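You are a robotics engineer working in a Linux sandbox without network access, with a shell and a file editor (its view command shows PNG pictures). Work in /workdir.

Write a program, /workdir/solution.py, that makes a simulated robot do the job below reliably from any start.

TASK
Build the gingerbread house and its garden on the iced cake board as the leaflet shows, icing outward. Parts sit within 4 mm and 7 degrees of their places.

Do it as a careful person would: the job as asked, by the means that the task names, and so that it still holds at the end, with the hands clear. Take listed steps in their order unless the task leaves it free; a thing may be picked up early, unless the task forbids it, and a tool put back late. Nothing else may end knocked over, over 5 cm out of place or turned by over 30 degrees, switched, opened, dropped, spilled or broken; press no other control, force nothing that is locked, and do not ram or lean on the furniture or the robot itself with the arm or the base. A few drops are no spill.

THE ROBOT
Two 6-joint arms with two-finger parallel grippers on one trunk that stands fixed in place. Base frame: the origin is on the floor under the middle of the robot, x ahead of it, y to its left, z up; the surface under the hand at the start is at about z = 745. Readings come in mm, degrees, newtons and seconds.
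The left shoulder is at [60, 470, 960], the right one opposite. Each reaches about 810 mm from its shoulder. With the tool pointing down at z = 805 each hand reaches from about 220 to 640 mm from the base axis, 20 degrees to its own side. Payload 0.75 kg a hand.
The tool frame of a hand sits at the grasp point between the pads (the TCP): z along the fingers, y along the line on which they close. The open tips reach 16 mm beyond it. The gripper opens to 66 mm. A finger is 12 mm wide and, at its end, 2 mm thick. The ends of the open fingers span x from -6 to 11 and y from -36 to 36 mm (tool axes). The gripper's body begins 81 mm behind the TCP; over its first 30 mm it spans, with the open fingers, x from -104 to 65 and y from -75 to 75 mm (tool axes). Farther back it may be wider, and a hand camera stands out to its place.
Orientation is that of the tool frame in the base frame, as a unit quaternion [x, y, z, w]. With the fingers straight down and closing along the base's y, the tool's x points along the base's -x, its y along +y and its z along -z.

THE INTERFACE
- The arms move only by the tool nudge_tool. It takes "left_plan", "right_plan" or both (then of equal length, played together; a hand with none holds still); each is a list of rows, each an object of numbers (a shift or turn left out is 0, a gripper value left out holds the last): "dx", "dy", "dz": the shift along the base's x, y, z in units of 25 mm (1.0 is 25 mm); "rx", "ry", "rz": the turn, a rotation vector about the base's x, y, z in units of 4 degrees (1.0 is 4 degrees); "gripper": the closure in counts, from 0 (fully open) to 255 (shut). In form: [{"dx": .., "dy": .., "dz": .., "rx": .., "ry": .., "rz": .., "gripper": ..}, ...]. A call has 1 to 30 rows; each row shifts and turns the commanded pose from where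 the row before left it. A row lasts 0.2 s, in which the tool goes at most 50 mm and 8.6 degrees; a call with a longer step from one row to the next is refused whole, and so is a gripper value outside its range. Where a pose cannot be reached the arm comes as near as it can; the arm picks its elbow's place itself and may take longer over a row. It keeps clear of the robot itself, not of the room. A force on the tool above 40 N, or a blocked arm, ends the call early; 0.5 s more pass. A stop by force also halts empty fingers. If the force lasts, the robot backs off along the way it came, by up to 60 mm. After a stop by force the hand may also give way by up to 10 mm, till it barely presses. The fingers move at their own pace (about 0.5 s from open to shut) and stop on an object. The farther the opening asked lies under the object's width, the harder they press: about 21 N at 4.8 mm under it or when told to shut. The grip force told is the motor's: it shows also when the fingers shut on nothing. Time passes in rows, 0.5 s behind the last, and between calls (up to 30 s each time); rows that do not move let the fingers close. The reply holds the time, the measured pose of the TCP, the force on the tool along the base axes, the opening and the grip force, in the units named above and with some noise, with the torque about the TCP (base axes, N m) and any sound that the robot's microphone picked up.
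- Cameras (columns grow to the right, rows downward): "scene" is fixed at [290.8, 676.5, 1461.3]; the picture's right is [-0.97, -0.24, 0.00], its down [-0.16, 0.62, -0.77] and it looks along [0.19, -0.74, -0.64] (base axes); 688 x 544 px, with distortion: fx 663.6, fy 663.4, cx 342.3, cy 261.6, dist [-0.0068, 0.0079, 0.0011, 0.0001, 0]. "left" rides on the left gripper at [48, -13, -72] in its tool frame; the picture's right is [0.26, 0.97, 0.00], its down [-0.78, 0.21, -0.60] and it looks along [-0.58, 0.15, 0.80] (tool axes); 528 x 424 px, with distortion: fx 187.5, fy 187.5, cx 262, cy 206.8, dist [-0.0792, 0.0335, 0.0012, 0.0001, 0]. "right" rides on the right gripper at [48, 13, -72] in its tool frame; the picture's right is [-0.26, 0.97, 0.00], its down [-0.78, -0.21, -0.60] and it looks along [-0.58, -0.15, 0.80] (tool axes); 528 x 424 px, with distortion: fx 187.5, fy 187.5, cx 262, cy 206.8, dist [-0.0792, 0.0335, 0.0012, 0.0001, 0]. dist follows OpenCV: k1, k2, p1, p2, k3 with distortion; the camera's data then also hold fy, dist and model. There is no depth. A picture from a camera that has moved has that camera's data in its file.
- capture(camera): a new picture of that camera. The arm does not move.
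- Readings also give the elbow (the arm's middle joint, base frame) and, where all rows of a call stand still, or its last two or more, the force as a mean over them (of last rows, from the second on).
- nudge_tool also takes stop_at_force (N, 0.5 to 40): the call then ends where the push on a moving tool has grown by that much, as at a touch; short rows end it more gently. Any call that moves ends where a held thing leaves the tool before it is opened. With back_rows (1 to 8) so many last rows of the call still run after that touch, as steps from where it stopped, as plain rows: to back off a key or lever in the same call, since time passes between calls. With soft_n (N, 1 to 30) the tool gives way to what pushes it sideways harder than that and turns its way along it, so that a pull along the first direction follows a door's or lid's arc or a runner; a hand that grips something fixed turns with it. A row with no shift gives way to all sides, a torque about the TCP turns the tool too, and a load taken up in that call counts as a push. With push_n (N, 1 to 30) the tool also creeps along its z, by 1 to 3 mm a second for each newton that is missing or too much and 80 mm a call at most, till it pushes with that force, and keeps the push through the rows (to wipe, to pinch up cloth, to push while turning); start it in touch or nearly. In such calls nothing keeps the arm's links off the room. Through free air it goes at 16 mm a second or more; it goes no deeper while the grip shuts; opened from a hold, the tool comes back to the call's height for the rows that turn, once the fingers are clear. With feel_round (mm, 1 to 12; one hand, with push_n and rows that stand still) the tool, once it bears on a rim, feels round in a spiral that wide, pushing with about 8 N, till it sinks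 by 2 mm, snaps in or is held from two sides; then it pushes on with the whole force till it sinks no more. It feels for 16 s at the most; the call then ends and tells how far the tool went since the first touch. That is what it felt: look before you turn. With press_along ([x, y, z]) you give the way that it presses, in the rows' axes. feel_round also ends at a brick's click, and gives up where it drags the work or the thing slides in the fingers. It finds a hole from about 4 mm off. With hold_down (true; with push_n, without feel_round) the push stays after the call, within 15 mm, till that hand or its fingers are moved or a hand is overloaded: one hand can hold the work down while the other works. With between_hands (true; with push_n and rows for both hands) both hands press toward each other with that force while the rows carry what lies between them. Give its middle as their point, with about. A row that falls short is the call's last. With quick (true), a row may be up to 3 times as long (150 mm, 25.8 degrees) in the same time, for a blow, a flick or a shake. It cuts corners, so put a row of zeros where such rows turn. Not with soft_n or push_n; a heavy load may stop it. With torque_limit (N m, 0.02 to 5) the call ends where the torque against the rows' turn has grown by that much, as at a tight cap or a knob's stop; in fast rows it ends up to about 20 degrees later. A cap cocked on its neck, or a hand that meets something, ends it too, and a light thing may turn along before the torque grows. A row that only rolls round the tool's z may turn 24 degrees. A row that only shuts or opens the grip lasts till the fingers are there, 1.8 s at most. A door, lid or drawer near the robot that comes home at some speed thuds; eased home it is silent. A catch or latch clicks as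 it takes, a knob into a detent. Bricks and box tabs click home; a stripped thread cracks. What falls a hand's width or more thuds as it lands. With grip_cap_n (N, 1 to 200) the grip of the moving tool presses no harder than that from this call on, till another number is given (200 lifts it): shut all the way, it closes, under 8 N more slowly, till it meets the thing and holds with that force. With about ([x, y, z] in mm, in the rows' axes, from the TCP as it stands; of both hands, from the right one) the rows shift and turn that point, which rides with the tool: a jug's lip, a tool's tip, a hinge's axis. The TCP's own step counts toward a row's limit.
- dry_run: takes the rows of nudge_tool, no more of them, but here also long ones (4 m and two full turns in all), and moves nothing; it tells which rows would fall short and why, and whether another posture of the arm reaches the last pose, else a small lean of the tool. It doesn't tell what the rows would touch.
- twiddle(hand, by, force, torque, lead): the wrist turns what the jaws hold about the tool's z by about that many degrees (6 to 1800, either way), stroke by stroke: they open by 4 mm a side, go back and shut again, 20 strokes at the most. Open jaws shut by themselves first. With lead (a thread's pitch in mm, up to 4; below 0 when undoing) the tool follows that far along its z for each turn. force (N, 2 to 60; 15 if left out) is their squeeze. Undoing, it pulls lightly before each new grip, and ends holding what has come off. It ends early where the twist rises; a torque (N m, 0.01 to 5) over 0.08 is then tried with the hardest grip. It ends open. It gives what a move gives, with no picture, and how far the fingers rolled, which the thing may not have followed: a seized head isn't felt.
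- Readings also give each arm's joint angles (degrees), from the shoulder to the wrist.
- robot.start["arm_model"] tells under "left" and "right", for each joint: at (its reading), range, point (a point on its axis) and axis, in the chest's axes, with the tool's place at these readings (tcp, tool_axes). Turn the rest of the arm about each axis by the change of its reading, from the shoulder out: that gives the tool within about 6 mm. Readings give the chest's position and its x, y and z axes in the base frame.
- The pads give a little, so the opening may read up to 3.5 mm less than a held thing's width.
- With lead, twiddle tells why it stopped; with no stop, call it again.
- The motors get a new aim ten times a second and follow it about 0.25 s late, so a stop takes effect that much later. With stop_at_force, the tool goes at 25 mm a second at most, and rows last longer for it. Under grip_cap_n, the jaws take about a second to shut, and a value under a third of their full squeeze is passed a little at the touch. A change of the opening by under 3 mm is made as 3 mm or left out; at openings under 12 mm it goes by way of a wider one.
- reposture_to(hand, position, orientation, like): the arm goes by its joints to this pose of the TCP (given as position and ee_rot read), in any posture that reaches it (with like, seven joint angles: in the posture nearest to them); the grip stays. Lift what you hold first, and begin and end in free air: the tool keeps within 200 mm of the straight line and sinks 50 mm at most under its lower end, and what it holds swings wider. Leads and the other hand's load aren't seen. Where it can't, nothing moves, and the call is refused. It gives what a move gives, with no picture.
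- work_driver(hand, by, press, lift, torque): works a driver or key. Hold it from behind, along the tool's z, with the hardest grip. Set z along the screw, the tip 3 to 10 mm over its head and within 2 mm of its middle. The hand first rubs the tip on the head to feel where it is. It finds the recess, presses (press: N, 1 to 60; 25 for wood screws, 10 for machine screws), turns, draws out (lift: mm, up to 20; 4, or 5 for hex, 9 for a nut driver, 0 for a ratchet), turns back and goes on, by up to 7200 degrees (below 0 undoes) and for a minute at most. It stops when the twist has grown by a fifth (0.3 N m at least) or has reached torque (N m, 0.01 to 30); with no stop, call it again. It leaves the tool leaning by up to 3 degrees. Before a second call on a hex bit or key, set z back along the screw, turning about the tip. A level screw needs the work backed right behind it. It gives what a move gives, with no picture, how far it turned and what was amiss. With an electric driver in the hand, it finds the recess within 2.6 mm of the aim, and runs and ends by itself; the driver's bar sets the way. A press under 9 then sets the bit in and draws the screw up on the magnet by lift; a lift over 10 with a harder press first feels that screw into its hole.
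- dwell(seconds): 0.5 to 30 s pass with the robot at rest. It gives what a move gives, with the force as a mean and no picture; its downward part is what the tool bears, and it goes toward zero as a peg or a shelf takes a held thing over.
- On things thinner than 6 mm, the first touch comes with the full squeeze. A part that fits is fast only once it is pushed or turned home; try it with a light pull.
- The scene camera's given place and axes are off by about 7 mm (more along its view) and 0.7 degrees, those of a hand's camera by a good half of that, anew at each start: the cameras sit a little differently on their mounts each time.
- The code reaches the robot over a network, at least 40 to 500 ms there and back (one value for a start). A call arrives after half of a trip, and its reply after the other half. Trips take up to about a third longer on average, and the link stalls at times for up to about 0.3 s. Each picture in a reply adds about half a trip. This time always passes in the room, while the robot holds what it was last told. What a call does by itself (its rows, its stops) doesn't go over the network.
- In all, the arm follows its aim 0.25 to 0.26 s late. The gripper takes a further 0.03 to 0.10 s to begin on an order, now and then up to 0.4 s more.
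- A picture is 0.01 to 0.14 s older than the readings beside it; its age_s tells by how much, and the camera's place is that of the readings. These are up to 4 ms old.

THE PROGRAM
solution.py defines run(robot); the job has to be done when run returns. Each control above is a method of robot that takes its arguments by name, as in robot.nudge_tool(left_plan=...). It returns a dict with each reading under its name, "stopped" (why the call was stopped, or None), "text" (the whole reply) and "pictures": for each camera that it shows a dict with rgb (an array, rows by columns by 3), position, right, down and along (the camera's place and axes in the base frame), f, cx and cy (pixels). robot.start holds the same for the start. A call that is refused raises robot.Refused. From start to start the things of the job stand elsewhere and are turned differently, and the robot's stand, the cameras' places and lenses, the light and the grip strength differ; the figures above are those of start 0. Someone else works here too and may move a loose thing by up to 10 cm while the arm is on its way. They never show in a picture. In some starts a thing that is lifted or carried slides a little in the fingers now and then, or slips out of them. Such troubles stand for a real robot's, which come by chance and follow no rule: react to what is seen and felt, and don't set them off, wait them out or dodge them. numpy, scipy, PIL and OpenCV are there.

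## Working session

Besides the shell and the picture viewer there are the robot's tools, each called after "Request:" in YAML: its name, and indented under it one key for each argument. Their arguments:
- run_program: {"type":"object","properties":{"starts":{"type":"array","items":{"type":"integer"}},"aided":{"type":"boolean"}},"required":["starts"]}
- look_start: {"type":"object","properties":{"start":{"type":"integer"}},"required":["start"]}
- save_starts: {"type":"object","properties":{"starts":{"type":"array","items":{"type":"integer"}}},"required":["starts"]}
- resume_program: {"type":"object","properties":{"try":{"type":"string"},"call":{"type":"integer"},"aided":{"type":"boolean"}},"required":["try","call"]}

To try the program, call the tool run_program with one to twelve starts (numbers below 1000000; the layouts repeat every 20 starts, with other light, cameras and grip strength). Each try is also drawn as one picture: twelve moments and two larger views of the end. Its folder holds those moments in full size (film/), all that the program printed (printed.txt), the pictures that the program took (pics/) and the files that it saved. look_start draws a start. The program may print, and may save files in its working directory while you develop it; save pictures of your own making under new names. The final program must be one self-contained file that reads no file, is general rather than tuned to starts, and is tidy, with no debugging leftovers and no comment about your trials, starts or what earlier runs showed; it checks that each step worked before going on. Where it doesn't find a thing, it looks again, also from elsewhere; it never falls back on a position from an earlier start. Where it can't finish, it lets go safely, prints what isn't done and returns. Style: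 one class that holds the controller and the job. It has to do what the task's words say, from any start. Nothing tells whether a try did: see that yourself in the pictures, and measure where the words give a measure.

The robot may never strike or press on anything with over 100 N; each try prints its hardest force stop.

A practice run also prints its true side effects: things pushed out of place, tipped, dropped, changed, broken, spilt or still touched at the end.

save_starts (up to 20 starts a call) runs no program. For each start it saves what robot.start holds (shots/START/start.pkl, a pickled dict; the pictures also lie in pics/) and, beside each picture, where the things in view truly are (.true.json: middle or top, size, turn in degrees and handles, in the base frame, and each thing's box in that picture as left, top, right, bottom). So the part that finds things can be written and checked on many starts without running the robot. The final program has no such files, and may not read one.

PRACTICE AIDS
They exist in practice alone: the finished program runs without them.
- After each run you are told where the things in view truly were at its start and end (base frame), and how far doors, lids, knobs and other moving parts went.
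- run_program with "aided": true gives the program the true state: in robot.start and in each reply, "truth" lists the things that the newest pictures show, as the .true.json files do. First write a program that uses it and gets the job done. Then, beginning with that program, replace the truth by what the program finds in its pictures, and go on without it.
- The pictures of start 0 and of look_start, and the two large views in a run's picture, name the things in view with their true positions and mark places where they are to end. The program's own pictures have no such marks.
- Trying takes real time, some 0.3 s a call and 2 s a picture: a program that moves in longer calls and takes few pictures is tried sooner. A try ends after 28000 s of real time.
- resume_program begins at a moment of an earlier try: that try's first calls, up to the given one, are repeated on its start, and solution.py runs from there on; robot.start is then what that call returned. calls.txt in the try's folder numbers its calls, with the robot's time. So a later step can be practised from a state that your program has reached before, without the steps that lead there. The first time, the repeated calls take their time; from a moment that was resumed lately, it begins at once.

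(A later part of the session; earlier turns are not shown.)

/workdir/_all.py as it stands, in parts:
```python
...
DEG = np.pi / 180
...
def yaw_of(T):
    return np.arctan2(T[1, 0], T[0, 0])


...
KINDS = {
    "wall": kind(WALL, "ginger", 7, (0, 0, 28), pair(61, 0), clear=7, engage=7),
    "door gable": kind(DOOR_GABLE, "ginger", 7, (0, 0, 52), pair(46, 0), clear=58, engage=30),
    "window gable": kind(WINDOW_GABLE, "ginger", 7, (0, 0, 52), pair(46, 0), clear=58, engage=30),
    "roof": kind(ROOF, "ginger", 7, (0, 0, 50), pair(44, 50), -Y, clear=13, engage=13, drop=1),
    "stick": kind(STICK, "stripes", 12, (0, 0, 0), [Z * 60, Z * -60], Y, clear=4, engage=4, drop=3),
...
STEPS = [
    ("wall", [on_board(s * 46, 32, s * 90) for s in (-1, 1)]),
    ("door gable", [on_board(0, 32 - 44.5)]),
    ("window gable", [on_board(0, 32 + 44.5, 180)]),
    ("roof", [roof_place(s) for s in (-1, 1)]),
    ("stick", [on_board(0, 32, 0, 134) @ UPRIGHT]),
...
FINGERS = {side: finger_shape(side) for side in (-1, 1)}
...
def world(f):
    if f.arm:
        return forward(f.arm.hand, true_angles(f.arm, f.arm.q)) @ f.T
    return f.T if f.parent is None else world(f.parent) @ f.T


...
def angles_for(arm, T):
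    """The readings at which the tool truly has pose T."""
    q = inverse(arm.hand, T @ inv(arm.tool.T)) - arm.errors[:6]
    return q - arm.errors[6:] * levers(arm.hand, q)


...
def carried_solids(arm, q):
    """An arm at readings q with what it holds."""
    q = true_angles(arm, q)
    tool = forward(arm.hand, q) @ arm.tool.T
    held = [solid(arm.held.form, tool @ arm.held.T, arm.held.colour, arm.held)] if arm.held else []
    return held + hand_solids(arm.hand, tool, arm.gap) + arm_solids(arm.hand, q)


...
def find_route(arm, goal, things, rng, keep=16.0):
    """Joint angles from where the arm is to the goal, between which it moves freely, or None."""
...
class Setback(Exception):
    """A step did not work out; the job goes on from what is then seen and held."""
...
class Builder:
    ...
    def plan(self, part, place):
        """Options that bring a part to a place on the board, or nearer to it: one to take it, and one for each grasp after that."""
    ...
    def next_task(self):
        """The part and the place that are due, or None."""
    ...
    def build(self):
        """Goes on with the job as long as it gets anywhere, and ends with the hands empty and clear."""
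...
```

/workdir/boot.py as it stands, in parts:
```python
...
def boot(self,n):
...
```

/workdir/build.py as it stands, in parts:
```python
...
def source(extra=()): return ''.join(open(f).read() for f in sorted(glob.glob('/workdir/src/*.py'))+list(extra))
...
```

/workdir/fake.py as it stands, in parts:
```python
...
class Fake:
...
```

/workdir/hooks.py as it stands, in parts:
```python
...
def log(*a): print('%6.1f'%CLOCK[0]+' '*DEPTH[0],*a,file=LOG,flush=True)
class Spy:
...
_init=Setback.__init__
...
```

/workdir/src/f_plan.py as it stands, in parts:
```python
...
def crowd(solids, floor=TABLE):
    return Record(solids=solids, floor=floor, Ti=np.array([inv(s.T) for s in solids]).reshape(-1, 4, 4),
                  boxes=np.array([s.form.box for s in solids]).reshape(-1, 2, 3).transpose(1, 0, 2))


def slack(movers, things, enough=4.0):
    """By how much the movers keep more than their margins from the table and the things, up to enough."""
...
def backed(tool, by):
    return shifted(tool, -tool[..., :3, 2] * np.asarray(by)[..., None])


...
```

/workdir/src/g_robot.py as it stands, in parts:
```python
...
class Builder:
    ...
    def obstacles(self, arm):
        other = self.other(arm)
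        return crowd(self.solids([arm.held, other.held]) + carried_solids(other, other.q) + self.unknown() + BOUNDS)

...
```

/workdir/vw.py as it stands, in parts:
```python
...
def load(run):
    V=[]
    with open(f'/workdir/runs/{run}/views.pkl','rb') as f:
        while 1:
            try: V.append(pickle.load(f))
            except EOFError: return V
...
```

```bash
cd /workdir && cat hooks.py exp.py fake.py pl.py build.py; cut -c1-220 boot.py
```

```text
# ======== development hooks (never in the final file)
import pickle, time, traceback
np.set_printoptions(precision=1,suppress=True,linewidth=190)
LOG=open('log.txt','w'); VIEWS=[]; CLOCK=[0.0]; DEPTH=[0,0]
def log(*a): print('%6.1f'%CLOCK[0]+' '*DEPTH[0],*a,file=LOG,flush=True)
class Spy:
    def __init__(s,r): s.r=r; s.start=r.start; s.Refused=r.Refused; s.n=0; s.truth=r.start.get('truth')
    def __getattr__(s,name):
        def call(**k):
            o=getattr(s.r,name)(**k); s.n+=1; CLOCK[0]=o.get('time_s',CLOCK[0]); s.truth=o.get('truth')
            if o.get('stopped'): log('STOPPED',o['stopped'])
            for l in o['text'].split('\n'):
                if not l.startswith(('time_s','left','right','chest','taken')): log('TEXT',l[:300])
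            s.last=o if 'time_s' in o else getattr(s,'last',None)
            return o
        return call
def brief(x):
    if isinstance(x,Record): return getattr(x,'name',None) or getattr(x,'hand','?')
    if isinstance(x,list): return '['+','.join(brief(y) for y in x[:3])+']'
    if isinstance(x,np.ndarray): return str(x[:3,3]) if x.shape==(4,4) else ''
    return '%.3g'%x if isinstance(x,float) else str(x)[:12]
def trace(name):
    f=getattr(Builder,name)
    def g(self,*a,**k):
        log(f'#{self.robot.n}',name,*[brief(x) for x in a]); DEPTH[0]+=1; t=time.process_time()
        try: return f(self,*a,**k)
        finally:
            DEPTH[0]-=1
            if time.process_time()-t>2 and name in('plan','watch','travel','survey','working_pose','overlook'): log('(%s took %.1fs cpu)'%(name,time.process_time()-t))
    setattr(Builder,name,g)
_glide=Builder.glide
def glide(self,arm,T,*a,**k):
    d=apart(world(arm.tool),T)[0]; n=self.robot.n; _glide(self,arm,T,*a,**k); W=world(arm.tool)
    log('glide %s %.1f n%d miss'%(arm.hand[0],d,self.robot.n-n),W[:3,3]-T[:3,3],'%.1fdeg'%(apart(W,T)[1]/DEG),'F',np.round(self.reply[arm.hand+'_contact_force']),'gap',arm.gap); DEPTH[1]=0
def glide_(self,*a,**k): DEPTH[1]=1; glide(self,*a,**k)
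Builder.glide=glide_
_inch=Builder.inch
def inch(self,arm,T,*a,**k):
    _inch(self,arm,T,*a,**k); W=world(arm.tool)
    if not DEPTH[1]: log('inch',arm.hand[0],W[:3,3],'miss',W[:3,3]-T[:3,3],'F',np.round(self.reply[arm.hand+'_contact_force']),'gap',arm.gap)
Builder.inch=inch
_gap=Builder.set_gap
def set_gap(self,arm,gap,cap=200): _gap(self,arm,gap,cap); log('gap',arm.hand[0],gap,'->',arm.gap,'grip',self.reply[arm.hand+'_grasp_force'])
Builder.set_gap=set_gap
NV=[0]
def keep_view(self,view):
    cam=next((h for h,a in self.arms.items() if a.camera is view.frame),'scene')
    d=dict(jpg=cv2.imencode('.png',view.rgb.astype('uint8'))[1],K=view.K,dist=view.dist,T=view.T,cam=cam,truth=self.robot.truth,call=self.robot.n,
        bodies=[(b.name,world(b)) for b in self.bodies if b.known],arms={h:(world(a.tool),a.gap,true_angles(a,a.q)) for h,a in self.arms.items()})
    with open('views.pkl','ab') as f: pickle.dump(d,f)
    NV[0]+=1; return 'V%d %s'%(NV[0]-1,cam[0])
def true_off(self,b):
    t=self.robot.truth or []; B=[x for x in t if x['name']=='iced cake board']; c=apply(world(b),b.form.middle)
    t=[x for x in t if b.name.split()[0][:4] in x['name'] and np.linalg.norm(x['centre']-c)<22]
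    if not(t and B): return ''
    B=flat(*B[0]['centre'][:2],B[0]['yaw']*DEG,758)@b.goal; m=b.form.middle
    return 'ERR %s'%(apply(inv(world(self.board)@b.goal),c)-apply(inv(B),t[0]['centre']))
_examine=Builder.examine
def examine(self,view,bodies,*a,**k):
    before=[inv(world(view.frame))@world(b) for b in bodies]; r=_examine(self,view,bodies,*a,**k); s=[]
    for b,T,v in zip(bodies,before,r):
        if b.sighting[1]>=10: s.append('%s %d/%d%s %.1f'%(b.name[:9],*b.sighting,'' if v else '!',np.linalg.norm(apply(inv(view.T)@world(b),b.form.middle)-apply(T,b.form.middle))))
    log(keep_view(self,view),'; '.join(s))
    b=bodies[0] if bodies else None
    if getattr(b,'goal',None) is not None:
        e=offset(b.goal,inv(world(self.board))@world(b)); log('   off place',e[:3],e[3:]/DEG,'doubt %.1f'%doubt(self.belief,b,self.board,b.kind.keys),true_off(self,b))
    return r
Builder.examine=examine
_put=Builder.put
def put(self,part,option,*a,**k):
    part.goal=option.seat
    try: return _put(self,part,option,*a,**k)
    finally: part.goal=None
Builder.put=put
def show_plan(p):
    if p: log('PLAN',' '.join('held' if o is None else '%s@%s tilt %.0f depth %.0f'%(o.hand[0],apply(o.G,PINCH).round(),np.arccos(-(getattr(o,'T',np.eye(4))@o.G)[2,2])/DEG,o.depth) for o in p),'cost %.1f'%p[-1].cost,'' if p[-1].place is not None else 'stopover at %s'%p[-1].T[:3,3])
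_carry=Builder.carry_out
def carry_out(self,part,p): show_plan(p); return _carry(self,part,p)
Builder.carry_out=carry_out
_init=Setback.__init__
def _sb(self,*a): _init(self,*a); log('SETBACK',*a)
Setback.__init__=_sb
for n in 'plan pick hand_over put set_down watch travel retire survey recover fetch_board working_pose pull_board return_board find_missing overlook'.split():
    if hasattr(Builder,n): trace(n)

_tp=Builder.try_pose
def try_pose(self,view,body,parent,T):
    r=_tp(self,view,body,parent,T); W=world(body); log('   try',body.name,W[:2,3].round(),'%.0f'%(yaw_of(W)/DEG),'%d/%d'%r); return r
Builder.try_pose=try_pose
_seek=Builder.seek
def seek(self,view,body):
    r=_seek(self,view,body); W=world(body)
    if body.known: log('FOUND',body.name,W[:3,3].round(),'%.0f'%(yaw_of(W)/DEG))
    elif r: log('   leads',body.name,*[p[:2].round() for p in r])
    return r
Builder.seek=seek
_pic=Builder.picture
def picture(self,arm=None):
    v=_pic(self,arm)
    with open('state.pkl','ab') as f: pickle.dump(dict(cam=arm.hand if arm else 'scene',q={h:a.q for h,a in self.arms.items()},gap={h:a.gap for h,a in self.arms.items()},n=NV[0],truth=self.robot.truth),f)
    return v
Builder.picture=picture
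def run(robot):
    pickle.dump(robot.start,open('start.pkl','wb'))
    b=Builder(Spy(robot))
    try: b.find_missing(9)
    except Exception: log(traceback.format_exc())
    print('missing',[x.name for x in b.bodies if not x.known and x.parent is None],'calls',b.robot.n,'cpu %.0f'%time.process_time())
"""kinematic stand-in for the robot: catches programming errors only"""
import pickle,sys,os,numpy as np
D_='/tmp/fake'+sys.argv[1]; os.system(f'rm -rf {D_}; mkdir {D_}'); os.chdir(D_)
exec(compile(open('/workdir/solution.py').read(),'/workdir/solution.py','exec'))
import json
class Fake:
    class Refused(Exception): pass
    def __init__(s,n):
        s.start=pickle.load(open(f'/workdir/shots/{n}/start.pkl','rb')); s.start['truth']=json.load(open(f'/workdir/shots/{n}/pics/000_scene.true.json'))['things']
        s.T={h:forward(h,read_angles(h,s.start)) for h in HANDS}; s.gap={h:66 for h in HANDS}; s.t=0
        s.M={h:inv(s.T[h])@camera_pose(s.start['pictures'][h]) for h in HANDS}
    def reply(s):
        o=dict(stopped=None,text='time_s',time_s=s.t,pictures={})
        for h in HANDS:
            q=inverse(h,s.T[h]); T,P,_=chain(h,q)
            o.update({h+'_joint angles':np.insert(q/DEG*JOINT_SIGN[h],2,0),h+'_position':T[:3,3],h+'_elbow':P[2],h+'_ee_rot':Rotation.from_matrix(T[:3,:3]).as_quat(),h+'_finger_gap':s.gap[h],h+'_contact_force':[0,0,0],h+'_grasp_force':0})
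        return o
    def reposture_to(s,hand,position,orientation,like=None): s.T[hand]=pose(position,Rotation.from_quat(orientation).as_matrix()); s.t+=.8; return s.reply()
    def nudge_tool(s,**k):
        for h in HANDS:
            for r in k.get(h+'_plan',[]):
                T=s.T[h]; s.T[h]=pose(T[:3,3]+25*np.array([r['d'+a] for a in 'xyz']),rot(4*DEG*np.array([r['r'+a] for a in 'xyz']))@T[:3,:3]); s.t+=.2
                if 'gripper' in r: s.gap[h]=65.9-.2555*r['gripper'] if r['gripper']<255 else s.gap[h]-PLAY
        s.t+=.7; return s.reply()
    def capture(s,camera):
        p=dict(s.start['pictures'][camera])
        if camera!='scene': T=s.T[camera]@s.M[camera]; p.update(position=T[:3,3],right=T[:3,0],down=T[:3,1],along=T[:3,2])
        return dict(text='taken',pictures={camera:p})
def ex(self,view,bodies):
    view.T=world(view.frame); G=[e for e in (visible_edges(view,b,self.scene(),7) for b in bodies) if len(e.uv)>2]
    if G:
        for e in G: e.found,e.merit=e.uv,np.ones(len(e.uv))
        B=self.belief; J=np.concatenate([relative_sensitivity(B,e.body,view.frame) for e in G]); H=block_diag(*[edge_equations(view,e,1.5)[0] for e in G]); PJ=B.P@J.T
        B.P=B.P-PJ@np.linalg.solve(H@J@PJ+np.eye(len(H)),H)@PJ.T
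    for b in bodies: b.sighting=(sum(len(e.uv) for e in G if e.body is b),)*2
    return [True]*len(bodies)
_examine=ex
def friction_band(arm,q): return np.zeros(6),np.zeros(6)
_inch0=Builder.inch
def inch2(self,arm,T,*a,**k):
    p=arm.held
    if p is not None and getattr(p,'goal',None) is not None:
        S=world(self.board)@p.goal; way=S[:3,:3]@p.kind.way; h=np.mean((apply(T@p.T,p.kind.keys)-apply(S,p.kind.keys))@way)
        if h<0: T=shifted(T,-way*h)
    return _inch0(self,arm,T,*a,**k)
Builder.inch=inch2
run(Fake(int(sys.argv[1])))
"planning study: pl.py layouts...  (places parts by fiat)"
import sys,os,pickle,json,time,numpy as np
from build import source
os.makedirs('/tmp/pl',exist_ok=True); os.chdir('/tmp/pl')
exec(compile(source(['/workdir/boot.py']),'/workdir/_all.py','exec')); open('/workdir/_all.py','w').write(source(['/workdir/boot.py']))
np.set_printoptions(precision=1,suppress=True,linewidth=190)
def make(n):
    b=Builder(Record(start=pickle.load(open(f'/workdir/shots/{n}/start.pkl','rb')))); boot(b,n); return b
def tilt(o): return np.arccos(-(o.T@o.G)[2,2])/DEG
def aside(b,body,g,out):
    way=lane(body.form,world(body),g)
    for p in b.bodies:
        if p.kind and p.parent is None and slack([solid(p.form,world(p),margin=10)],crowd(way[1:],-np.inf))<0:
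            pl=b.stopover(p,[],crowd(b.solids([p])+BOUNDS),way); out.append('aside' if pl else 'NOASIDE'+p.name[:2])
            if pl: p.T=pl[-1].T
    body.T=g
if __name__=='__main__':
  for n in map(int,sys.argv[1:]):
    b=make(n); t0=time.process_time(); s=world(b.board); g=b.working_pose(); out=['%d yaw %.0f %s->%s %.0fs'%(n,yaw_of(s)/DEG,s[:2,3].astype(int),g[:2,3].astype(int),time.process_time()-t0)]
    if apart(s,g)[0]>12: aside(b,b.board,g,out)
    while (t:=b.next_task()):
        p,place=t
        if p.parent and p.parent.name.endswith('rack') and b.reach_cost(p)>EASY: g=b.rack_pose(p.parent); out.append('RACK%.0f'%apart(g,world(p.parent))[0]); aside(b,p.parent,g,out)
        for k in range(3):
            try:
                pl=b.plan(p,place)
                if not pl: raise Setback
                o=pl[-1]
                if o.place is None: out.append('via%.0f'%o.cost); p.parent=None; p.T=o.T; p.stopovers+=1; continue
                out.append('%s:%s%.0f'%(p.name[:2],''.join(x.hand[0] for x in (pl if hasattr(o,'meeting') else pl[:1])).upper(),o.cost)); break
            except Setback: out.append('FAIL'+p.name[:2])
        p.parent,p.T,p.place=b.board,place,place
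    print(' '.join(out),'%.0fs'%(time.process_time()-t0),flush=True)
import glob,sys
def source(extra=()): return ''.join(open(f).read() for f in sorted(glob.glob('/workdir/src/*.py'))+list(extra))
if __name__=='__main__':
    s=source(sys.argv[1:]); compile(s,'solution.py','exec'); open('/workdir/solution.py','w').write(s); print(len(s.splitlines()),'lines')
LAYOUTS={(506, -51): {'s': 0, 'B': [[0.998, 0.07, 0.0, 506.0], [-0.07, 0.998, 0.0, -51.0], [0.0, 0.0, 1.0, 758.0]], 'parts': [('wall', [[0.208, 0.978, 0.0, 429.0], [-0.978, 0.208, 0.0, 231.0], [0.0, 0.0, 1.0, 753.0]]), (
def boot(self,n):
    "puts the true layout into the belief (planning studies)"
    import pickle
    L=[L for L in LAYOUTS.values() if L['s']==n][0]; F=pickle.load(open('/workdir/lf.pkl','rb'))
    def M(a): T=np.r_[a,[[0,0,0,1]]]; return pose(T[:3,3],Rotation.from_matrix(T[:3,:3]).as_matrix())
    def lev(T): return flat(*T[:2,3],yaw_of(T))
    P=list(zip(('board','panel rack','tree rack','candy board'),map(M,[L['B']]+L['racks'])))+[('leaflet',lev(F[n,'leaflet']))]
    P+=[(k,M(T)) for k,T in L['parts'] if 'lol' in k or 'gum' in k]+[('green gumdrop',lev(F.get((n,'green gumdrop'),flat(300,-590,0))))]
    for k,T in P:
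        x=[x for x in self.parts(k) if not x.known][0]; set_frame(self.belief,x,T,six(1,.3))
        for m in self.family(x): m.known=True
    self.front=min(apply(world(b),b.form.balls[:,:3])[:,0].min() for b in self.bodies)
```

```bash
cd /workdir && cat > exp.py <<'E'

_tp=Builder.try_pose
def try_pose(self,view,body,parent,T):
    r=_tp(self,view,body,parent,T); W=world(body)
    if r[0]>=0.5*r[1]>0: log('   try',body.name,W[:2,3].round(),'%.0f'%(yaw_of(W)/DEG),'%d/%d %.1f'%r)
    return r
Builder.try_pose=try_pose
_seek=Builder.seek
def seek(self,view,body,enough):
    r=_seek(self,view,body,enough); W=world(body)
    if body.known: log('FOUND',body.name,W[:3,3].round(),'%.0f'%(yaw_of(W)/DEG))
    return r
Builder.seek=seek
def run(robot):
    pickle.dump(robot.start,open('start.pkl','wb'))
    b=Builder(Spy(robot))
    import builtins
    said=[]
    globals()['print']=lambda *a,**k: builtins.print(*a,**k) if 'file' in k else (said.append(a[0]),log('PRINT',*a))
    try:
        if 'PRESET' in globals(): PRESET(b)
        b.build()
    except Exception: log(traceback.format_exc()); said.append('CRASH')
    builtins.print(said[-1][:150],'| setbacks',len(said)-1,'calls',b.robot.n,'cpu %.0f'%time.process_time())
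E
python - <<'E'
import re
s=open('/workdir/hooks.py').read()
s=s.replace("'plan pick hand_over put set_down watch travel retire survey recover fetch_board working_pose pull_board return_board find_missing overlook'","'plan pick hand_over put set_down watch travel retire fetch slide working_pose rack_pose inspect overlook'")
s=s.replace("name in('plan','watch','travel','survey','working_pose','overlook')","True")
s=s.replace("if time.process_time()-t>2 and True:","if time.process_time()-t>3 and name not in('put','pick','hand_over'):")
open('/workdir/hooks.py','w').write(s)
s=open('/workdir/fake.py').read()
s=s.replace("run(Fake(int(sys.argv[1])))","exec(open('/workdir/boot.py').read())\ndef PRESET(b): boot(b,int(sys.argv[1]))\nrun(Fake(int(sys.argv[1])))")
open('/workdir/fake.py','w').write(s)
E
python build.py hooks.py exp.py && (OMP_NUM_THREADS=1 timeout 560 python fake.py 9 & OMP_NUM_THREADS=1 timeout 560 python fake.py 0; wait); grep -n "SETBACK\|Error\|File\|PRINT" /tmp/fake9/log.txt /tmp/fake0/log.txt | head -40
```

```text
2430 lines
Not in place: green tree, white tree, white tree, lollipop, lollipop, red gumdrop, yellow gumdrop, green gumdrop. | setbacks 17 calls 436 cpu 104
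The house and its garden are built. | setbacks 3 calls 842 cpu 139
/tmp/fake9/log.txt:72: 133.5   SETBACK no place for the right camera
/tmp/fake9/log.txt:73: 133.5 PRINT Setback: no place for the right camera.
/tmp/fake9/log.txt:83: 138.6   SETBACK no place for the right camera
/tmp/fake9/log.txt:84: 138.6 PRINT Setback: no place for the right camera.
/tmp/fake9/log.txt:94: 143.7   SETBACK no place for the right camera
/tmp/fake9/log.txt:95: 143.7 PRINT Setback: no place for the right camera.
/tmp/fake9/log.txt:758: 946.3 PRINT The house and its garden are built.
/tmp/fake0/log.txt:39:  59.9   SETBACK no place for the right camera
/tmp/fake0/log.txt:40:  59.9 PRINT Setback: no place for the right camera.
/tmp/fake0/log.txt:377: 514.9   SETBACK no free way for the right arm
/tmp/fake0/log.txt:378: 514.9 PRINT Setback: no free way for the right arm.
/tmp/fake0/log.txt:384: 514.9   SETBACK no free way for the right arm
/tmp/fake0/log.txt:385: 514.9 PRINT Setback: no free way for the right arm.
/tmp/fake0/log.txt:391: 514.9   SETBACK no free way for the right arm
/tmp/fake0/log.txt:392: 514.9 PRINT Setback: no free way for the right arm.
/tmp/fake0/log.txt:398: 514.9   SETBACK no free way for the right arm
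/tmp/fake0/log.txt:399: 514.9 PRINT Setback: no free way for the right arm.
/tmp/fake0/log.txt:405: 514.9   SETBACK no free way for the right arm
/tmp/fake0/log.txt:406: 514.9 PRINT Setback: no free way for the right arm.
/tmp/fake0/log.txt:412: 514.9   SETBACK no free way for the right arm
/tmp/fake0/log.txt:413: 514.9 PRINT Setback: no free way for the right arm.
/tmp/fake0/log.txt:419: 514.9   SETBACK no free way for the right arm
/tmp/fake0/log.txt:420: 514.9 PRINT Setback: no free way for the right arm.
/tmp/fake0/log.txt:426: 514.9   SETBACK no free way for the right arm
/tmp/fake0/log.txt:427: 514.9 PRINT Setback: no free way for the right arm.
/tmp/fake0/log.txt:433: 514.9   SETBACK no free way for the right arm
/tmp/fake0/log.txt:434: 514.9 PRINT Setback: no free way for the right arm.
/tmp/fake0/log.txt:440: 514.9   SETBACK no free way for the right arm
/tmp/fake0/log.txt:441: 514.9 PRINT Setback: no free way for the right arm.
/tmp/fake0/log.txt:447: 514.9   SETBACK no free way for the right arm
/tmp/fake0/log.txt:448: 514.9 PRINT Setback: no free way for the right arm.
/tmp/fake0/log.txt:454: 514.9   SETBACK no free way for the right arm
/tmp/fake0/log.txt:455: 514.9 PRINT Setback: no free way for the right arm.
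/tmp/fake0/log.txt:461: 514.9   SETBACK no free way for the right arm
/tmp/fake0/log.txt:462: 514.9 PRINT Setback: no free way for the right arm.
/tmp/fake0/log.txt:468: 514.9   SETBACK no free way for the right arm
/tmp/fake0/log.txt:469: 514.9 PRINT Setback: no free way for the right arm.
/tmp/fake0/log.txt:473: 514.9   SETBACK no free way for the right arm
/tmp/fake0/log.txt:474: 514.9 PRINT Setback: no free way for the right arm.
/tmp/fake0/log.txt:478: 514.9   SETBACK no free way for the right arm
```

```bash
cd /workdir && sed -n 62,73p /tmp/fake9/log.txt | cut -c1-170; echo; sed -n 28,40p /tmp/fake0/log.txt | cut -c1-170; echo; sed -n 350,380p /tmp/fake0/log.txt | cut -c1-170; cat src/fb_route.py
```

```text
 122.3  glide l 54.0 n6 miss [-0.1  0.1 -0. ] 0.2deg F [0 0 0] gap 16.077500000000008
 123.4  gap l 0 -> 7.077500000000008 grip 0
 126.6  glide l 34.0 n4 miss [-0.1  0.3  0. ] 0.2deg F [0 0 0] gap 7.077500000000008
 126.6  V11 l wall 79/79 0.0
 126.6 #109 put wall left
 126.6  #109 travel left 
 131.9  V12 l wall 79/79 0.0; board 216/216 0.0
 131.9     off place [-0.  0. 29.] [ 0.  0. -0.] doubt 0.9 
 133.5  glide l 13.0 n2 miss [ 0.1  0.1 -0. ] 0.4deg F [0 0 0] gap 7.077500000000008
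 133.5  #113 watch right [wall,board] wall board  [?,?,?]
 133.5   SETBACK no place for the right camera
 133.5 PRINT Setback: no place for the right camera.

  46.3  glide l 6.0 n2 miss [-0.  0.  0.] 0.1deg F [0 0 0] gap 16.077500000000008
  50.3  glide l 44.0 n5 miss [-0.1  0.1 -0. ] 0.1deg F [0 0 0] gap 16.077500000000008
  51.4  gap l 0 -> 7.077500000000008 grip 0
  54.6  glide l 34.0 n4 miss [-0.2  0.1  0.1] 0.3deg F [0 0 0] gap 7.077500000000008
  54.6  V5 l wall 71/71 0.0
  54.6 #53 put wall left
  54.6  #53 travel left 
  58.3  V6 l wall 71/71 0.0; board 210/210 0.0
  58.3     off place [-0.  0. 29.] [-0.  0.  0.] doubt 0.9 
  59.9  glide l 13.0 n2 miss [ 0.1  0.1 -0. ] 0.4deg F [0 0 0] gap 7.077500000000008
  59.9  #57 watch right [wall,board] wall board  [?,?,?]
  59.9   SETBACK no place for the right camera
  59.9 PRINT Setback: no place for the right camera.

 498.7  glide r 13.0 n2 miss [-0. -0.  0.] 0.2deg F [0 0 0] gap 7.077500000000008
 498.7  #417 watch left [green tree,board,wall] green tree board  [?,?,?]
 498.7  V79 r green tre 61/61 0.0; board 143/143 0.0; roof 10/10 0.0
 498.7     off place [ 0.2  0.2 15. ] [ 0.2 -0.2 -0.1] doubt 0.7 
 498.7  V80 l board 128/128 0.0
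 498.7     off place [ 0.2  0.2 15. ] [ 0.2 -0.2 -0.1] doubt 0.7 
 500.3  glide r 6.0 n2 miss [0.1 0.1 0.1] 0.3deg F [0 0 0] gap 7.077500000000008
 501.1  inch r [ 510.5 -107.8  807.6] miss [0.1 0.1 0.1] F [0 0 0] gap 7.077500000000008
 501.9  inch r [ 510.5 -107.8  802.6] miss [0.1 0.1 0.1] F [0 0 0] gap 7.077500000000008
 502.7  inch r [ 510.5 -107.8  802.6] miss [0.1 0.1 0.6] F [0 0 0] gap 7.077500000000008
 503.5  inch r [ 510.5 -107.8  802.6] miss [0.1 0.1 0.6] F [0 0 0] gap 7.077500000000008
 503.5  V81 r green tre 52/52 0.0; board 147/147 0.0
 503.5     off place [0.  0.  0.5] [ 0.1 -0.1  0. ] doubt 0.9 
 503.5  V82 l board 128/128 0.0
 503.5     off place [0.  0.  0.5] [ 0.1 -0.1  0. ] doubt 0.9 
 504.6  gap r 16.0 -> 16.077500000000008 grip 0
 508.6  glide r 36.0 n5 miss [-0.6  0.3 -0. ] 0.6deg F [0 0 0] gap 16.077500000000008
 508.6  V83 r green tre 36/36 0.0; board 134/134 0.0; roof 17/17 0.0
 508.6     off place [0.  0.  0.5] [ 0.1 -0.1  0. ] doubt 1.6 
 508.6  V84 l board 128/128 0.0
 508.6     off place [0.  0.  0.5] [ 0.1 -0.1  0. ] doubt 1.5 
 508.6 #435 plan green tree [-115.  -20.    0.]
 508.6 PLAN r@[-2.  0. 26.] tilt 20 depth 25 r@[-2.  0. 26.] tilt 20 depth 25 cost 0.7 
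 508.6 #435 pick green tree right
 508.6  #435 travel right  16 True
 508.6   #435 retire left
 508.6    #435 travel left 
 514.9   SETBACK no free way for the right arm
 514.9 PRINT Setback: no free way for the right arm.
 514.9 #436 plan green tree [-115.  -20.    0.]
 514.9 PLAN r@[ 2.  0. 28.] tilt 16 depth 30 r@[ 2.  0. 28.] tilt 16 depth 30 cost 0.8 
# ---------------------------------------------------------------- routes and viewpoints

# The robot's stand, and the end of the table that belongs to other work.
BOUNDS = [solid(shape(hulls=[block(*box, 400)]), np.eye(4)) for box in ((-200, 185, -700, 700, 0, 845), (200, 900, -1200, -640, 700, 810))]
UNKNOWN = [solid(shape(hulls=[block(*box, 400)]), np.eye(4)) for box in ((240, 900, -640, 520, 700, 885), (690, 950, -450, 400, 700, 1010))]


def carried_solids(arm, q):
    """An arm at readings q with what it holds."""
    q = true_angles(arm, q)
    tool = forward(arm.hand, q) @ arm.tool.T
    held = [solid(arm.held.form, tool @ arm.held.T, arm.held.colour, arm.held)] if arm.held else []
    return held + hand_solids(arm.hand, tool, arm.gap) + arm_solids(arm.hand, q)


def stride(hand, q0, q1):
    """About how far the hand's farthest points go between two sets of joint angles."""
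    shift, turn = apart(forward(hand, q0), forward(hand, q1))
    return max(shift + 110 * turn, 130 * np.abs(q1 - q0).max())


def find_route(arm, goal, things, rng, keep=16.0):
    """Joint angles from where the arm is to the goal, between which it moves freely, or None."""
    def room(q):
        return slack(carried_solids(arm, q), things, 45)

    def free(a, b):
        length, s = stride(arm.hand, nodes[a], nodes[b]) * 1.15, 0.0
        while s < length:
            need = min([keep] + [spare - 1.5 + 0.22 * way for end, spare in enumerate(ends) for k, way in ((a, s), (b, length - s)) if k == end])
            over = room(nodes[a] + (nodes[b] - nodes[a]) * s / length) - need
            if over < 0:
                return False
            s += over + max(need / 2, 4)
        return True

    nodes = [arm.q, goal]
    ends = [room(q) for q in nodes]
    if ends[1] < -1:
        return None
    for tool in [forward(arm.hand, q) for q in nodes]:
        toward = unit((SHOULDER[arm.hand] - tool[:3, 3]) * [1, 1, 0])
        moves = [Z * 45, Z * 90, Z * 150, Z * 90 + toward * 50, Z * 160 + toward * 90, -tool[:3, 2] * 45, Z * 50 - tool[:3, 2] * 80]
        nodes += [inverse(arm.hand, shifted(tool, move)) for move in moves]
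    for _ in range(24):
        q = nodes[0] + (goal - nodes[0]) * rng.uniform(0, 1) + rng.normal(0, 12 * DEG, 6)
        nodes.append(q - rng.uniform(0, 35 * DEG) * np.array([0, 1, -0.4, 0, 0, 0]))
    nodes = nodes[:2] + [q for q in nodes[2:] if leeway(q).min() > 0 and room(q) > keep]
    lengths = np.array([[stride(arm.hand, a, b) + 40 for a in nodes] for b in nodes])
    cleared = set()
    for _ in range(70):
        before = dijkstra(lengths, indices=1, return_predecessors=True)[1]
        if before[0] < 0:
            break
        path = [0]
        while path[-1] != 1:
            path.append(before[path[-1]])
        for a, b in zip(path, path[1:]):
            if (a, b) not in cleared and not free(a, b):
                lengths[a, b] = lengths[b, a] = np.inf
                break
            cleared.add((a, b))
        else:
            return [nodes[k] for k in path[1:]]
    return None


def viewpoints(arm, target, rng, near=130, far=330, count=1500):
    """Readings at which the arm's camera has the target point in sight, with what each costs, cheapest first."""
    azimuth, rise, roll = rng.uniform((-np.pi, 15 * DEG, -np.pi), (np.pi, 80 * DEG, np.pi), (count, 3)).T
    reach = rng.uniform(near, far, count)
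    out = np.c_[np.cos(azimuth) * np.cos(rise), np.sin(azimuth) * np.cos(rise), np.sin(rise)]
    along = unit(rng.normal(0, 0.2, (count, 3)) - out)
    side = unit(np.cross(along, Z))
    down = np.cross(along, side) * np.cos(roll)[:, None] + side * np.sin(roll)[:, None]
    tools = poses(target + out * reach[:, None], down, along) @ inv(arm.camera.T)
    q = inverse(arm.hand, tools) - arm.errors[:6]
    cost = strain(arm, tools) + reach / 150 + 0.25 * np.abs(q - arm.q) @ [1, 1, 1, 1, 1, 0.7]
    return [(q[k], cost[k]) for k in np.argsort(cost) if np.isfinite(cost[k])]


def in_sight(view, scene, points, margin=2):
    sight = points - view.T[:3, 3]
    return inside(view, project(view, points), margin) & (first_hit(view, scene, unit(sight))[0] > np.linalg.norm(sight, axis=1) - 12)


def clearness(view, scene, points):
    """How well a view shows each of some points, from 0 to 1."""
    return in_sight(view, scene, points, 14) * np.clip(2 - np.linalg.norm(points - view.T[:3, 3], axis=1) / view.K[0, 0] / 1.6, 0, 1)


def foreseen_doubt(belief, view, bodies, scene, f, other, points):
    """The doubt that would be left between two frames after a picture from the view."""
    view.T = world(view.frame)
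    groups = [edges for edges in (visible_edges(view, body, scene, 7) for body in bodies) if len(edges.uv) > 2]
    kept = belief.P
    if groups:
        for edges in groups:
            edges.found, edges.merit = edges.uv, np.ones(len(edges.uv))
        J = np.concatenate([relative_sensitivity(belief, edges.body, view.frame) for edges in groups])
        H, PJ = block_diag(*[edge_equations(view, edges, 1.5)[0] for edges in groups]), belief.P @ J.T
        belief.P = kept - PJ @ np.linalg.solve(H @ J @ PJ + np.eye(len(H)), H) @ PJ.T
    left = doubt(belief, f, other, points)
    belief.P = kept
    return left
```

```bash
cd /workdir && cat >> hooks.py <<'E'
def _consts():
    C={}
    for k,v in list(globals().items()):
        if k.isupper() and isinstance(v,Record): C[k]=v
    for k,v in KINDS.items(): C['K'+k]=v; C.setdefault('F'+k,v.form)
    for k,P in STEPS:
        for i,p in enumerate(P): C['P%s%d'%(k,i)]=p
    for k,v in FINGERS.items(): C['FI%s'%k]=v
    return C
def dump_state(b,path):
    ids={}
    for k,v in _consts().items(): ids.setdefault(id(v),k)
    class P(pickle.Pickler):
        def persistent_id(s,o): return ids.get(id(o))
    d={k:v for k,v in vars(b).items() if k not in('robot','reply')}
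    lens={h:a.lens for h,a in b.arms.items()}
    for a in b.arms.values(): a.lens=Record(**{k:v for k,v in vars(a.lens).items() if not(isinstance(v,np.ndarray) and v.size>5000)},shape_={k:(v.shape,v.dtype) for k,v in vars(a.lens).items() if isinstance(v,np.ndarray) and v.size>5000})
    try:
        with open(path,'wb') as f: P(f).dump(d)
    finally:
        for h,a in b.arms.items(): a.lens=lens[h]
def load_state(path):
    C=_consts()
    class U(pickle.Unpickler):
        def persistent_load(s,k): return C[k]
    b=Builder.__new__(Builder); vars(b).update(U(open(path,'rb')).load()); b.robot=Record(n=0,truth=None)
    for a in b.arms.values():
        for k,(s,t) in a.lens.shape_.items(): setattr(a.lens,k,np.zeros(s,t))
    return b
THE=[None]; NSB=[0]
_binit=Builder.__init__
def _bi(self,*a): _binit(self,*a); THE[0]=self
Builder.__init__=_bi
def _sb2(self,*a):
    _init(self,*a); log('SETBACK%d'%NSB[0],*a)
    if THE[0] is not None and NSB[0]<8: dump_state(THE[0],'sb%d.pkl'%NSB[0])
    NSB[0]+=1
Setback.__init__=_sb2
_adv=Builder.advance
def advance(self):
    dump_state(self,'st%04d.pkl'%self.robot.n); return _adv(self)
Builder.advance=advance
E
cat > st.py <<'E'
"from st import *: source + hooks, for looking into dumped states"
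import sys,os
from build import source
os.makedirs('/tmp/pl',exist_ok=True); os.chdir('/tmp/pl')
open('/workdir/_all.py','w').write(source(['/workdir/hooks.py']))
exec(compile(source(['/workdir/hooks.py']),'/workdir/_all.py','exec'))
LOG=sys.stdout
def nm(s): return getattr(s.body,'name',None) or s.colour
E
cat src/bc_robot.py; sed -n 1,60p src/b_shapes.py | grep -n "^def \|^[A-Z]" ; grep -n "^def \|^[A-Z_]* =" src/a_geom.py src/b_shapes.py src/c_vision.py src/cc_belief.py src/d_fit.py src/e_find.py | cut -d: -f3- | cut -c1-130
python build.py hooks.py exp.py; OMP_NUM_THREADS=1 timeout 560 python fake.py 0; ls -la /tmp/fake0 | head -8
```

```text
# ---------------------------------------------------------------- the robot's own shapes
# A finger's frame is the tool's, shifted out along y to the finger's tip.

def finger_shape(side):
    flip = np.array([1, side, 1])

    def inner(x, z):
        return x, (15 - z) * 0.0986, z

    def edge(points, out):
        return line(np.array(points) * flip, np.array(out) * flip, "finger")

    wedge = [inner(-0.4, 15.5), inner(9, 15.5), (-0.4, 2.3, 15.5), (9.1, 2.3, 15.5), inner(-22.2, -45), inner(21, -45),
             (-22.2, 27.8, -45), (21.3, 27.8, -45)]
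    base = [inner(-22.2, -45), inner(21, -40), inner(-26, -56), inner(29, -52), inner(-20, -82), inner(21, -82),
            (-22.2, 27.8, -45), (21, 26, -40), (29, 32, -52), (-26, 32, -56), (-20, 36, -82), (21, 36, -82)]
    return shape(hulls=[hull(np.array(wedge) * flip, 4), hull(np.array(base) * flip)],
                 lines=[edge([inner(-0.4, 15.5), inner(-22.2, -45)], (-1, -0.3, 0.3)),
                        edge([inner(8, 15.1), inner(-0.4, 15.1)], (0, -1, 1)),
                        edge([(9.1, 2.3, 15), (17.2, 19.3, -25)], (1, 1, 0.3)),
                        edge([inner(8.1, -28), inner(10.6, -41)], (-1, -0.2, 0)),
                        edge([inner(10, -43), inner(17, -50.4)], (-1, 0, -1)),
                        edge([inner(15, -56.7), inner(6, -56.7)], (0, 0, 1))])


def palm_shape(side):
    """The gripper's body with both camera housings and the wrist; side is that of the camera along y."""
    return shape(hulls=[block(-24, 24, -75, 75, -108, -81), block(-108, -58, -22, 22, -137, -95), block(-60, 24, -24, 24, -150, -100),
                        block(24, 66, side * 13 - 18, side * 13 + 18, -100, -68)],
                 rods=[rod((0, 0, -150), (0, 0, -200), 32, "finger")])


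FINGERS = {side: finger_shape(side) for side in (-1, 1)}
PALMS = {"left": palm_shape(-1), "right": palm_shape(1)}
FOREARM = shape(rods=[rod((0, 0, 0), (0, 0, FORE), 33, "finger")])
UPPER_ARM = shape(rods=[rod((0, 0, 0), (0, 0, UPPER), 55, "finger")])


def solid(form, T, colour="finger", body=None, margin=0.0):
    """A shape at a pose; margin is the gap that it is to keep when it moves."""
    return Record(form=form, T=T, colour=colour, body=body, margin=margin)


def hand_solids(hand, T, gap):
    return [solid(FINGERS[side], T @ pose(Y * side * gap / 2), margin=1) for side in (-1, 1)] + [solid(PALMS[hand], T, margin=5)]


def arm_solids(hand, q):
    _, points, _ = chain(hand, q)
    return [solid(form, pose(points[k], rot(Z * q[0]) @ rot(Y * lean)), margin=10)
            for form, k, lean in ((FOREARM, 2, q[1] + q[2]), (UPPER_ARM, 1, q[1] + ELBOW_BEND))]


4:def loop_edges(loops):
8:def wound(loop, sense):
14:def lifted(points, z):
18:def dotted(a, b, spacing):
26:def slab(outline, low, high, colour, holes=(), T=np.eye(4), side=None):
38:def rod(a, b, radius, colour, ends=True):
44:def hull(corners, spacing=6, colour=None):
56:def lathe(profile, colour, n=14):
DEG = np.pi / 180
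TABLE = 745.0
HANDS = ("left", "right")
def unit(v):
def wrap(angle):
def rot(vector):
def rotvec(R):
def pose(p=(0, 0, 0), R=None):
def flat(x, y, yaw, z=TABLE):
def yaw_of(T):
def inv(T):
def apply(T, points):
def shifted(T, by):
def poses(p, y, z):
def nudged(T, step):
def offset(A, B):
def apart(A, B):
def between(A, B, share):
SHOULDER = {"left": np.array([60, 470, 960.0]), "right": np.array([60, -470, 960.0])}
JOINT_SIGN = {"left": np.array([-1, 1, 1, -1, 1, -1.0]), "right": np.ones(6)}
def chain(hand, q):
def forward(hand, q):
def inverse(hand, T):
def leeway(q):
def loop_edges(loops):
def wound(loop, sense):
def lifted(points, z):
def dotted(a, b, spacing):
def slab(outline, low, high, colour, holes=(), T=np.eye(4), side=None):
def rod(a, b, radius, colour, ends=True):
def hull(corners, spacing=6, colour=None):
def lathe(profile, colour, n=14):
def block(x0, x1, y0, y1, z0, z1, spacing=8):
def line(points, out, colour):
def mark(outline, level, colour, T=np.eye(4)):
def shape(slabs=(), rods=(), hulls=(), lines=()):
def rectangle(x0, x1, y0, y1):
def circle(x, y, radius, n=12):
def mirrored(half):
def in_outline(s, p):
def box_span(box, origin, d):
def box_distance(box, points):
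def cast_slab(s, origin, d):
def cast_hull(h, origin, d):
def cast(form, origin, d):
def segment_distance(p, a, b):
def distance(form, points):
def room_between(form, other, T, enough):
def outline(form, eye):
def camera_pose(picture):
def make_view(picture):
def to_pixels(view, c):
def project(view, points):
def rays(view, pixels):
def on_level(view, pixels, z):
def inside(view, pixels, margin=2):
def lookup(image, pixels):
def new_belief():
def new_unknowns(belief, sigma):
def six(shift, turn):
TOOL_NOISE = six(0.7, 0.15)
def new_frame(belief, T, sigma, parent=None, arm=None, **more):
def new_arm(belief, hand, q, mount):
def levers(hand, q):
def true_angles(arm, q):
def world(f):
def adjoint(T):
def sensitivity(belief, f):
def relative_sensitivity(belief, f, other):
def doubt(belief, f, other, points=((0, 0, 0),)):
def shift_belief(belief, step):
def snapshot(belief):
def restore(belief, kept):
def loosen(belief, f, sigma, keep=1.0):
def set_frame(belief, f, T, sigma, parent=None):
def hang(belief, f, parent):
def set_angles(belief, arm, q):
def angles_for(arm, T):
def tone(rgb):
def unlike(tones, colour):
def likeness(view, colour, blur=0):
def first_hit(view, scene, d):
def visible_edges(view, body, scene, spacing=3.5):
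def measure_edges(view, edges, reach):
def misses(view, edges):
def edge_equations(view, edges, tolerance):
def fit(belief, view, bodies, scene, reaches=(8, 4, 2.5), blurs=()):
def support(groups, body=None):
def agreement(view, edges, steps, blur):
def search(belief, view, bodies, scene, blurs, count=400):
PART_AREA = np.array([(235, -615, -np.pi), (790, 450, np.pi)])
HOLDER_AREA = np.array([(290, -560, -np.pi), (730, 440, np.pi)])
LEAFLET_AREA = np.array([(600, -400, -135 * DEG), (860, 400, -45 * DEG)])
NEAR_BEADS = shape(rods=[rod(r.a, r.b, r.radius + 4, r.colour) for r in BEADS.rods])
def make_probe(solids, rng):
def explained(view, scene, step=4):
def pixel_map(view, coarse):
def ring_round(form, rest, rng):
def spot(view, probe, ring, known, level, area, rng, count=16000):
def lying_poses(form):
2472 lines
Not in place: green tree, white tree, white tree, lollipop, lollipop, red gumdrop, yellow gumdrop, green gumdrop. | setbacks 17 calls 436 cpu 92
total 236128
drwxr-xr-x  2 agent agent     4096 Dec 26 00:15 .
drwxrwxrwt 10 root  root      4096 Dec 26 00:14 ..
-rw-r--r--  1 agent agent    28553 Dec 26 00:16 log.txt
-rw-r--r--  1 agent agent 11095042 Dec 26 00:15 sb0.pkl
-rw-r--r--  1 agent agent 11096365 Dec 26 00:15 sb1.pkl
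-rw-r--r--  1 agent agent 11096365 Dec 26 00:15 sb2.pkl
-rw-r--r--  1 agent agent 11096368 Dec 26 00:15 sb3.pkl
```

```bash
cd /workdir && sed -n 1,30p src/c_vision.py; cat > t35.py <<'E'
from st import *
b=load_state('/tmp/fake0/sb1.pkl'); arm=b.arms['right']
print({k:type(v).__name__ for k,v in vars(arm.lens).items()})
things=b.obstacles(arm)
def who(q):
    C=carried_solids(arm,q)
    return sorted([(round(slack([c],crowd([s]),45),1),i,nm(s)) for i,c in enumerate(C) for s in things.solids])[:4]
print(who(arm.q),world(arm.tool)[:3,3])
p,place=b.next_task(); pl=b.plan(p,place); o=pl[0]
q=angles_for(arm,backed(world(p)@o.G,o.depth+20)); print(who(q),arm.gap)
for keep in (16,7): print(find_route(arm,q,things,b.rng,keep))
E
python t35.py
```

```text
# ---------------------------------------------------------------- cameras

def camera_pose(picture):
    u, _, vt = np.linalg.svd(np.array([picture["right"], picture["down"], picture["along"]], float).T)
    return pose(picture["position"], u @ vt)


def make_view(picture):
    K = np.array([[picture["f"], 0, picture["cx"]], [0, picture.get("fy", picture["f"]), picture["cy"]], [0, 0, 1.0]])
    rgb = np.asarray(picture["rgb"], np.float32)
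    return Record(rgb=rgb, tones=tone(cv2.GaussianBlur(rgb, (0, 0), 0.7)), maps={}, K=K, T=camera_pose(picture),
                  dist=np.array(picture.get("dist", np.zeros(5)), float))


def to_pixels(view, c):
    """Pixels of points given in the camera's axes; those out of the lens's field land far outside."""
    depth = np.maximum(c[:, 2], 1e-6)
    x, y = c[:, 0] / depth, c[:, 1] / depth
    r = np.minimum(x * x + y * y, 9.0)
    k1, k2, p1, p2, k3 = view.dist
    gain = 1 + r * (k1 + r * (k2 + r * k3))
    u = x * gain + 2 * p1 * x * y + p2 * (r + 2 * x * x)
    v = y * gain + p1 * (r + 2 * y * y) + 2 * p2 * x * y
    return np.clip(np.stack([u * view.K[0, 0] + view.K[0, 2], v * view.K[1, 1] + view.K[1, 2]], 1), -2e4, 2e4)


def project(view, points):
    return to_pixels(view, apply(inv(view.T), np.reshape(points, (-1, 3))))


{'maps': 'dict', 'K': 'ndarray', 'T': 'ndarray', 'dist': 'ndarray', 'frame': 'SimpleNamespace', 'shape_': 'dict', 'rgb': 'ndarray', 'tones': 'ndarray'}
[(np.float64(3.1), 1, 'green tree'), (np.float64(3.8), 0, 'green tree'), (np.float64(22.5), 0, 'roof'), (np.float64(22.5), 1, 'roof')] [ 513.9 -107.6  838.4]
   0.0 #0 plan green tree [-115.  -20.    0.]
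[(np.float64(12.2), 0, 'green tree'), (np.float64(12.2), 1, 'green tree'), (np.float64(31.1), 0, 'white tree'), (45, 0, 'board')] 16.077500000000008
None
None
```

```bash
cd /workdir && sed -n 26,37p src/b_shapes.py; sed -n 75,100p src/b_shapes.py; sed -n '/^def distance/,/^def outline/p' src/b_shapes.py; sed -n '/^SHOULDER/,$p' src/a_geom.py
```

```text
def slab(outline, low, high, colour, holes=(), T=np.eye(4), side=None):
    """An outline in the xy plane of T, extruded from low to high; side is the colour of its rim."""
    loops = [wound(outline, 1)] + [wound(hole, -1) for hole in holes]
    a, b = loop_edges(loops)
    starts = np.cumsum([0] + [len(loop) for loop in loops])
    before = np.concatenate([s + np.roll(np.arange(len(loop)), 1) for s, loop in zip(starts, loops)])
    rim = np.r_[a, dotted(a, b, 5)[0]]
    return Record(a=a, b=b, before=before, normal=lifted(unit(b - a)[:, ::-1] * [1, -1], 0), low=low, high=high,
                  box=(np.r_[a.min(0), low], np.r_[a.max(0), high]), T=T, Ti=inv(T), colour=colour, side=side or colour,
                  balls=lifted(apply(T, np.r_[lifted(rim, low), lifted(rim, high)]), 0))


    return Record(rows=np.stack([apply(T, lifted(a, level)), apply(T, lifted(b, level)), out], 1),
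                  facing=T[:3, 2] * (1 if level >= 0 else -1), colour=colour)


def shape(slabs=(), rods=(), hulls=(), lines=()):
    balls = np.concatenate([piece.balls for piece in (*slabs, *rods, *hulls)] or [np.zeros((1, 4))])
    box = np.array([(balls[:, :3] - balls[:, 3:]).min(0), (balls[:, :3] + balls[:, 3:]).max(0)])
    return Record(slabs=slabs, rods=rods, hulls=hulls, lines=lines, balls=balls, box=box, middle=box.mean(0),
                  radius=np.max(np.linalg.norm(balls[:, :3] - box.mean(0), axis=1) + balls[:, 3]),
                  rod_a=np.array([r.a for r in rods]), rod_b=np.array([r.b for r in rods]),
                  rod_radius=np.array([r.radius for r in rods]))


def rectangle(x0, x1, y0, y1):
    return [(x0, y0), (x1, y0), (x1, y1), (x0, y1)]


def circle(x, y, radius, n=12):
    angles = np.arange(n) * 2 * np.pi / n
    return np.c_[x + radius * np.cos(angles), y + radius * np.sin(angles)]


def mirrored(half):
    """A symmetric outline from its right half."""
    return list(half) + [(-x, y) for x, y in reversed(half) if x != 0]

def distance(form, points):
    """Distances of points to the shape, negative inside."""
    found = []
    for s in form.slabs:
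        p = apply(s.Ti, points)
        across = segment_distance(p[:, :2], s.a, s.b).min(1) * np.where(in_outline(s, p), -1, 1)
        along = np.maximum(s.low - p[:, 2], p[:, 2] - s.high)
        found.append(np.hypot(np.maximum(across, 0), np.maximum(along, 0)) + np.minimum(np.maximum(across, along), 0))
    for h in form.hulls:
        depth = (points @ h.faces[:, :3].T + h.faces[:, 3]).max(1)
        found.append(np.where(depth > 0, np.maximum(depth, box_distance(h.box, points)), depth))
    if form.rods:
        found.append((segment_distance(points, form.rod_a, form.rod_b) - form.rod_radius).min(1))
    return np.min(found, 0)


def room_between(form, other, T, enough):
    """The gap between two shapes, the other at pose T in the first one's axes, as far as it is less than enough."""
    least = enough
    for a, b, to_a in ((form, other, T), (other, form, inv(T))):
        points = apply(to_a, b.balls[:, :3])
        near = box_distance(a.box, points) - b.balls[:, 3] < max(least, 0.1)
        if near.any():
            least = min(least, np.min(distance(a, points[near]) - b.balls[near, 3]))
    return least


def outline(form, eye):
SHOULDER = {"left": np.array([60, 470, 960.0]), "right": np.array([60, -470, 960.0])}
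JOINT_SIGN = {"left": np.array([-1, 1, 1, -1, 1, -1.0]), "right": np.ones(6)}


def chain(hand, q):
    """Tool pose, and a point and the axis of each joint."""
    R1 = rot(Z * q[0])
    R3 = R1 @ rot(Y * (q[1] + q[2]))
    R4 = R3 @ rot(Z * q[3])
    R = R4 @ rot(Y * q[4]) @ rot(Z * q[5])
    shoulder = SHOULDER[hand]
    elbow = shoulder + R1 @ rot(Y * (q[1] + ELBOW_BEND)) @ Z * UPPER
    wrist = elbow + R3[:, 2] * FORE
    points = np.array([shoulder, shoulder, elbow, wrist, wrist, wrist])
    axes = np.array([Z, R1[:, 1], R1[:, 1], R3[:, 2], R4[:, 1], R[:, 2]])
    return pose(wrist + R[:, 2] * HAND, R), points, axes


def forward(hand, q):
    return chain(hand, q)[0]


def inverse(hand, T):
    """Joint angles for tool poses; beyond reach the arm comes out straight."""
    w = T[..., :3, 3] - T[..., :3, 2] * HAND - SHOULDER[hand]
    bend = np.arccos(np.clip((np.sum(w * w, -1) - UPPER ** 2 - FORE ** 2) / (2 * UPPER * FORE), -1, 1))
    heading = np.arctan2(w[..., 1], w[..., 0])
    lean = np.arctan2(np.hypot(w[..., 0], w[..., 1]), w[..., 2]) - np.arctan2(FORE * np.sin(bend), UPPER + FORE * np.cos(bend))
    c, s, cp, sp = np.cos(heading), np.sin(heading), np.cos(lean + bend), np.sin(lean + bend)
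    M = np.moveaxis(np.array([[c * cp, s * cp, -sp], [-s, c, 0 * c], [c * sp, s * sp, cp]]), (0, 1), (-2, -1)) @ T[..., :3, :3]
    return np.stack([heading, lean - ELBOW_BEND, bend + ELBOW_BEND, np.arctan2(M[..., 1, 2], M[..., 0, 2]),
                     np.arccos(np.clip(M[..., 2, 2], -1, 1)), np.arctan2(M[..., 2, 1], -M[..., 2, 0])], -1)


def leeway(q):
    """How far joint angles lie within the ranges that keep the arm bent and its wrist off the singular pose."""
    return np.minimum(q - DEG * np.array([-150, -100, 24, -165, 11, -171]), DEG * np.array([150, 67, 160, 165, 122, 171]) - q)
```

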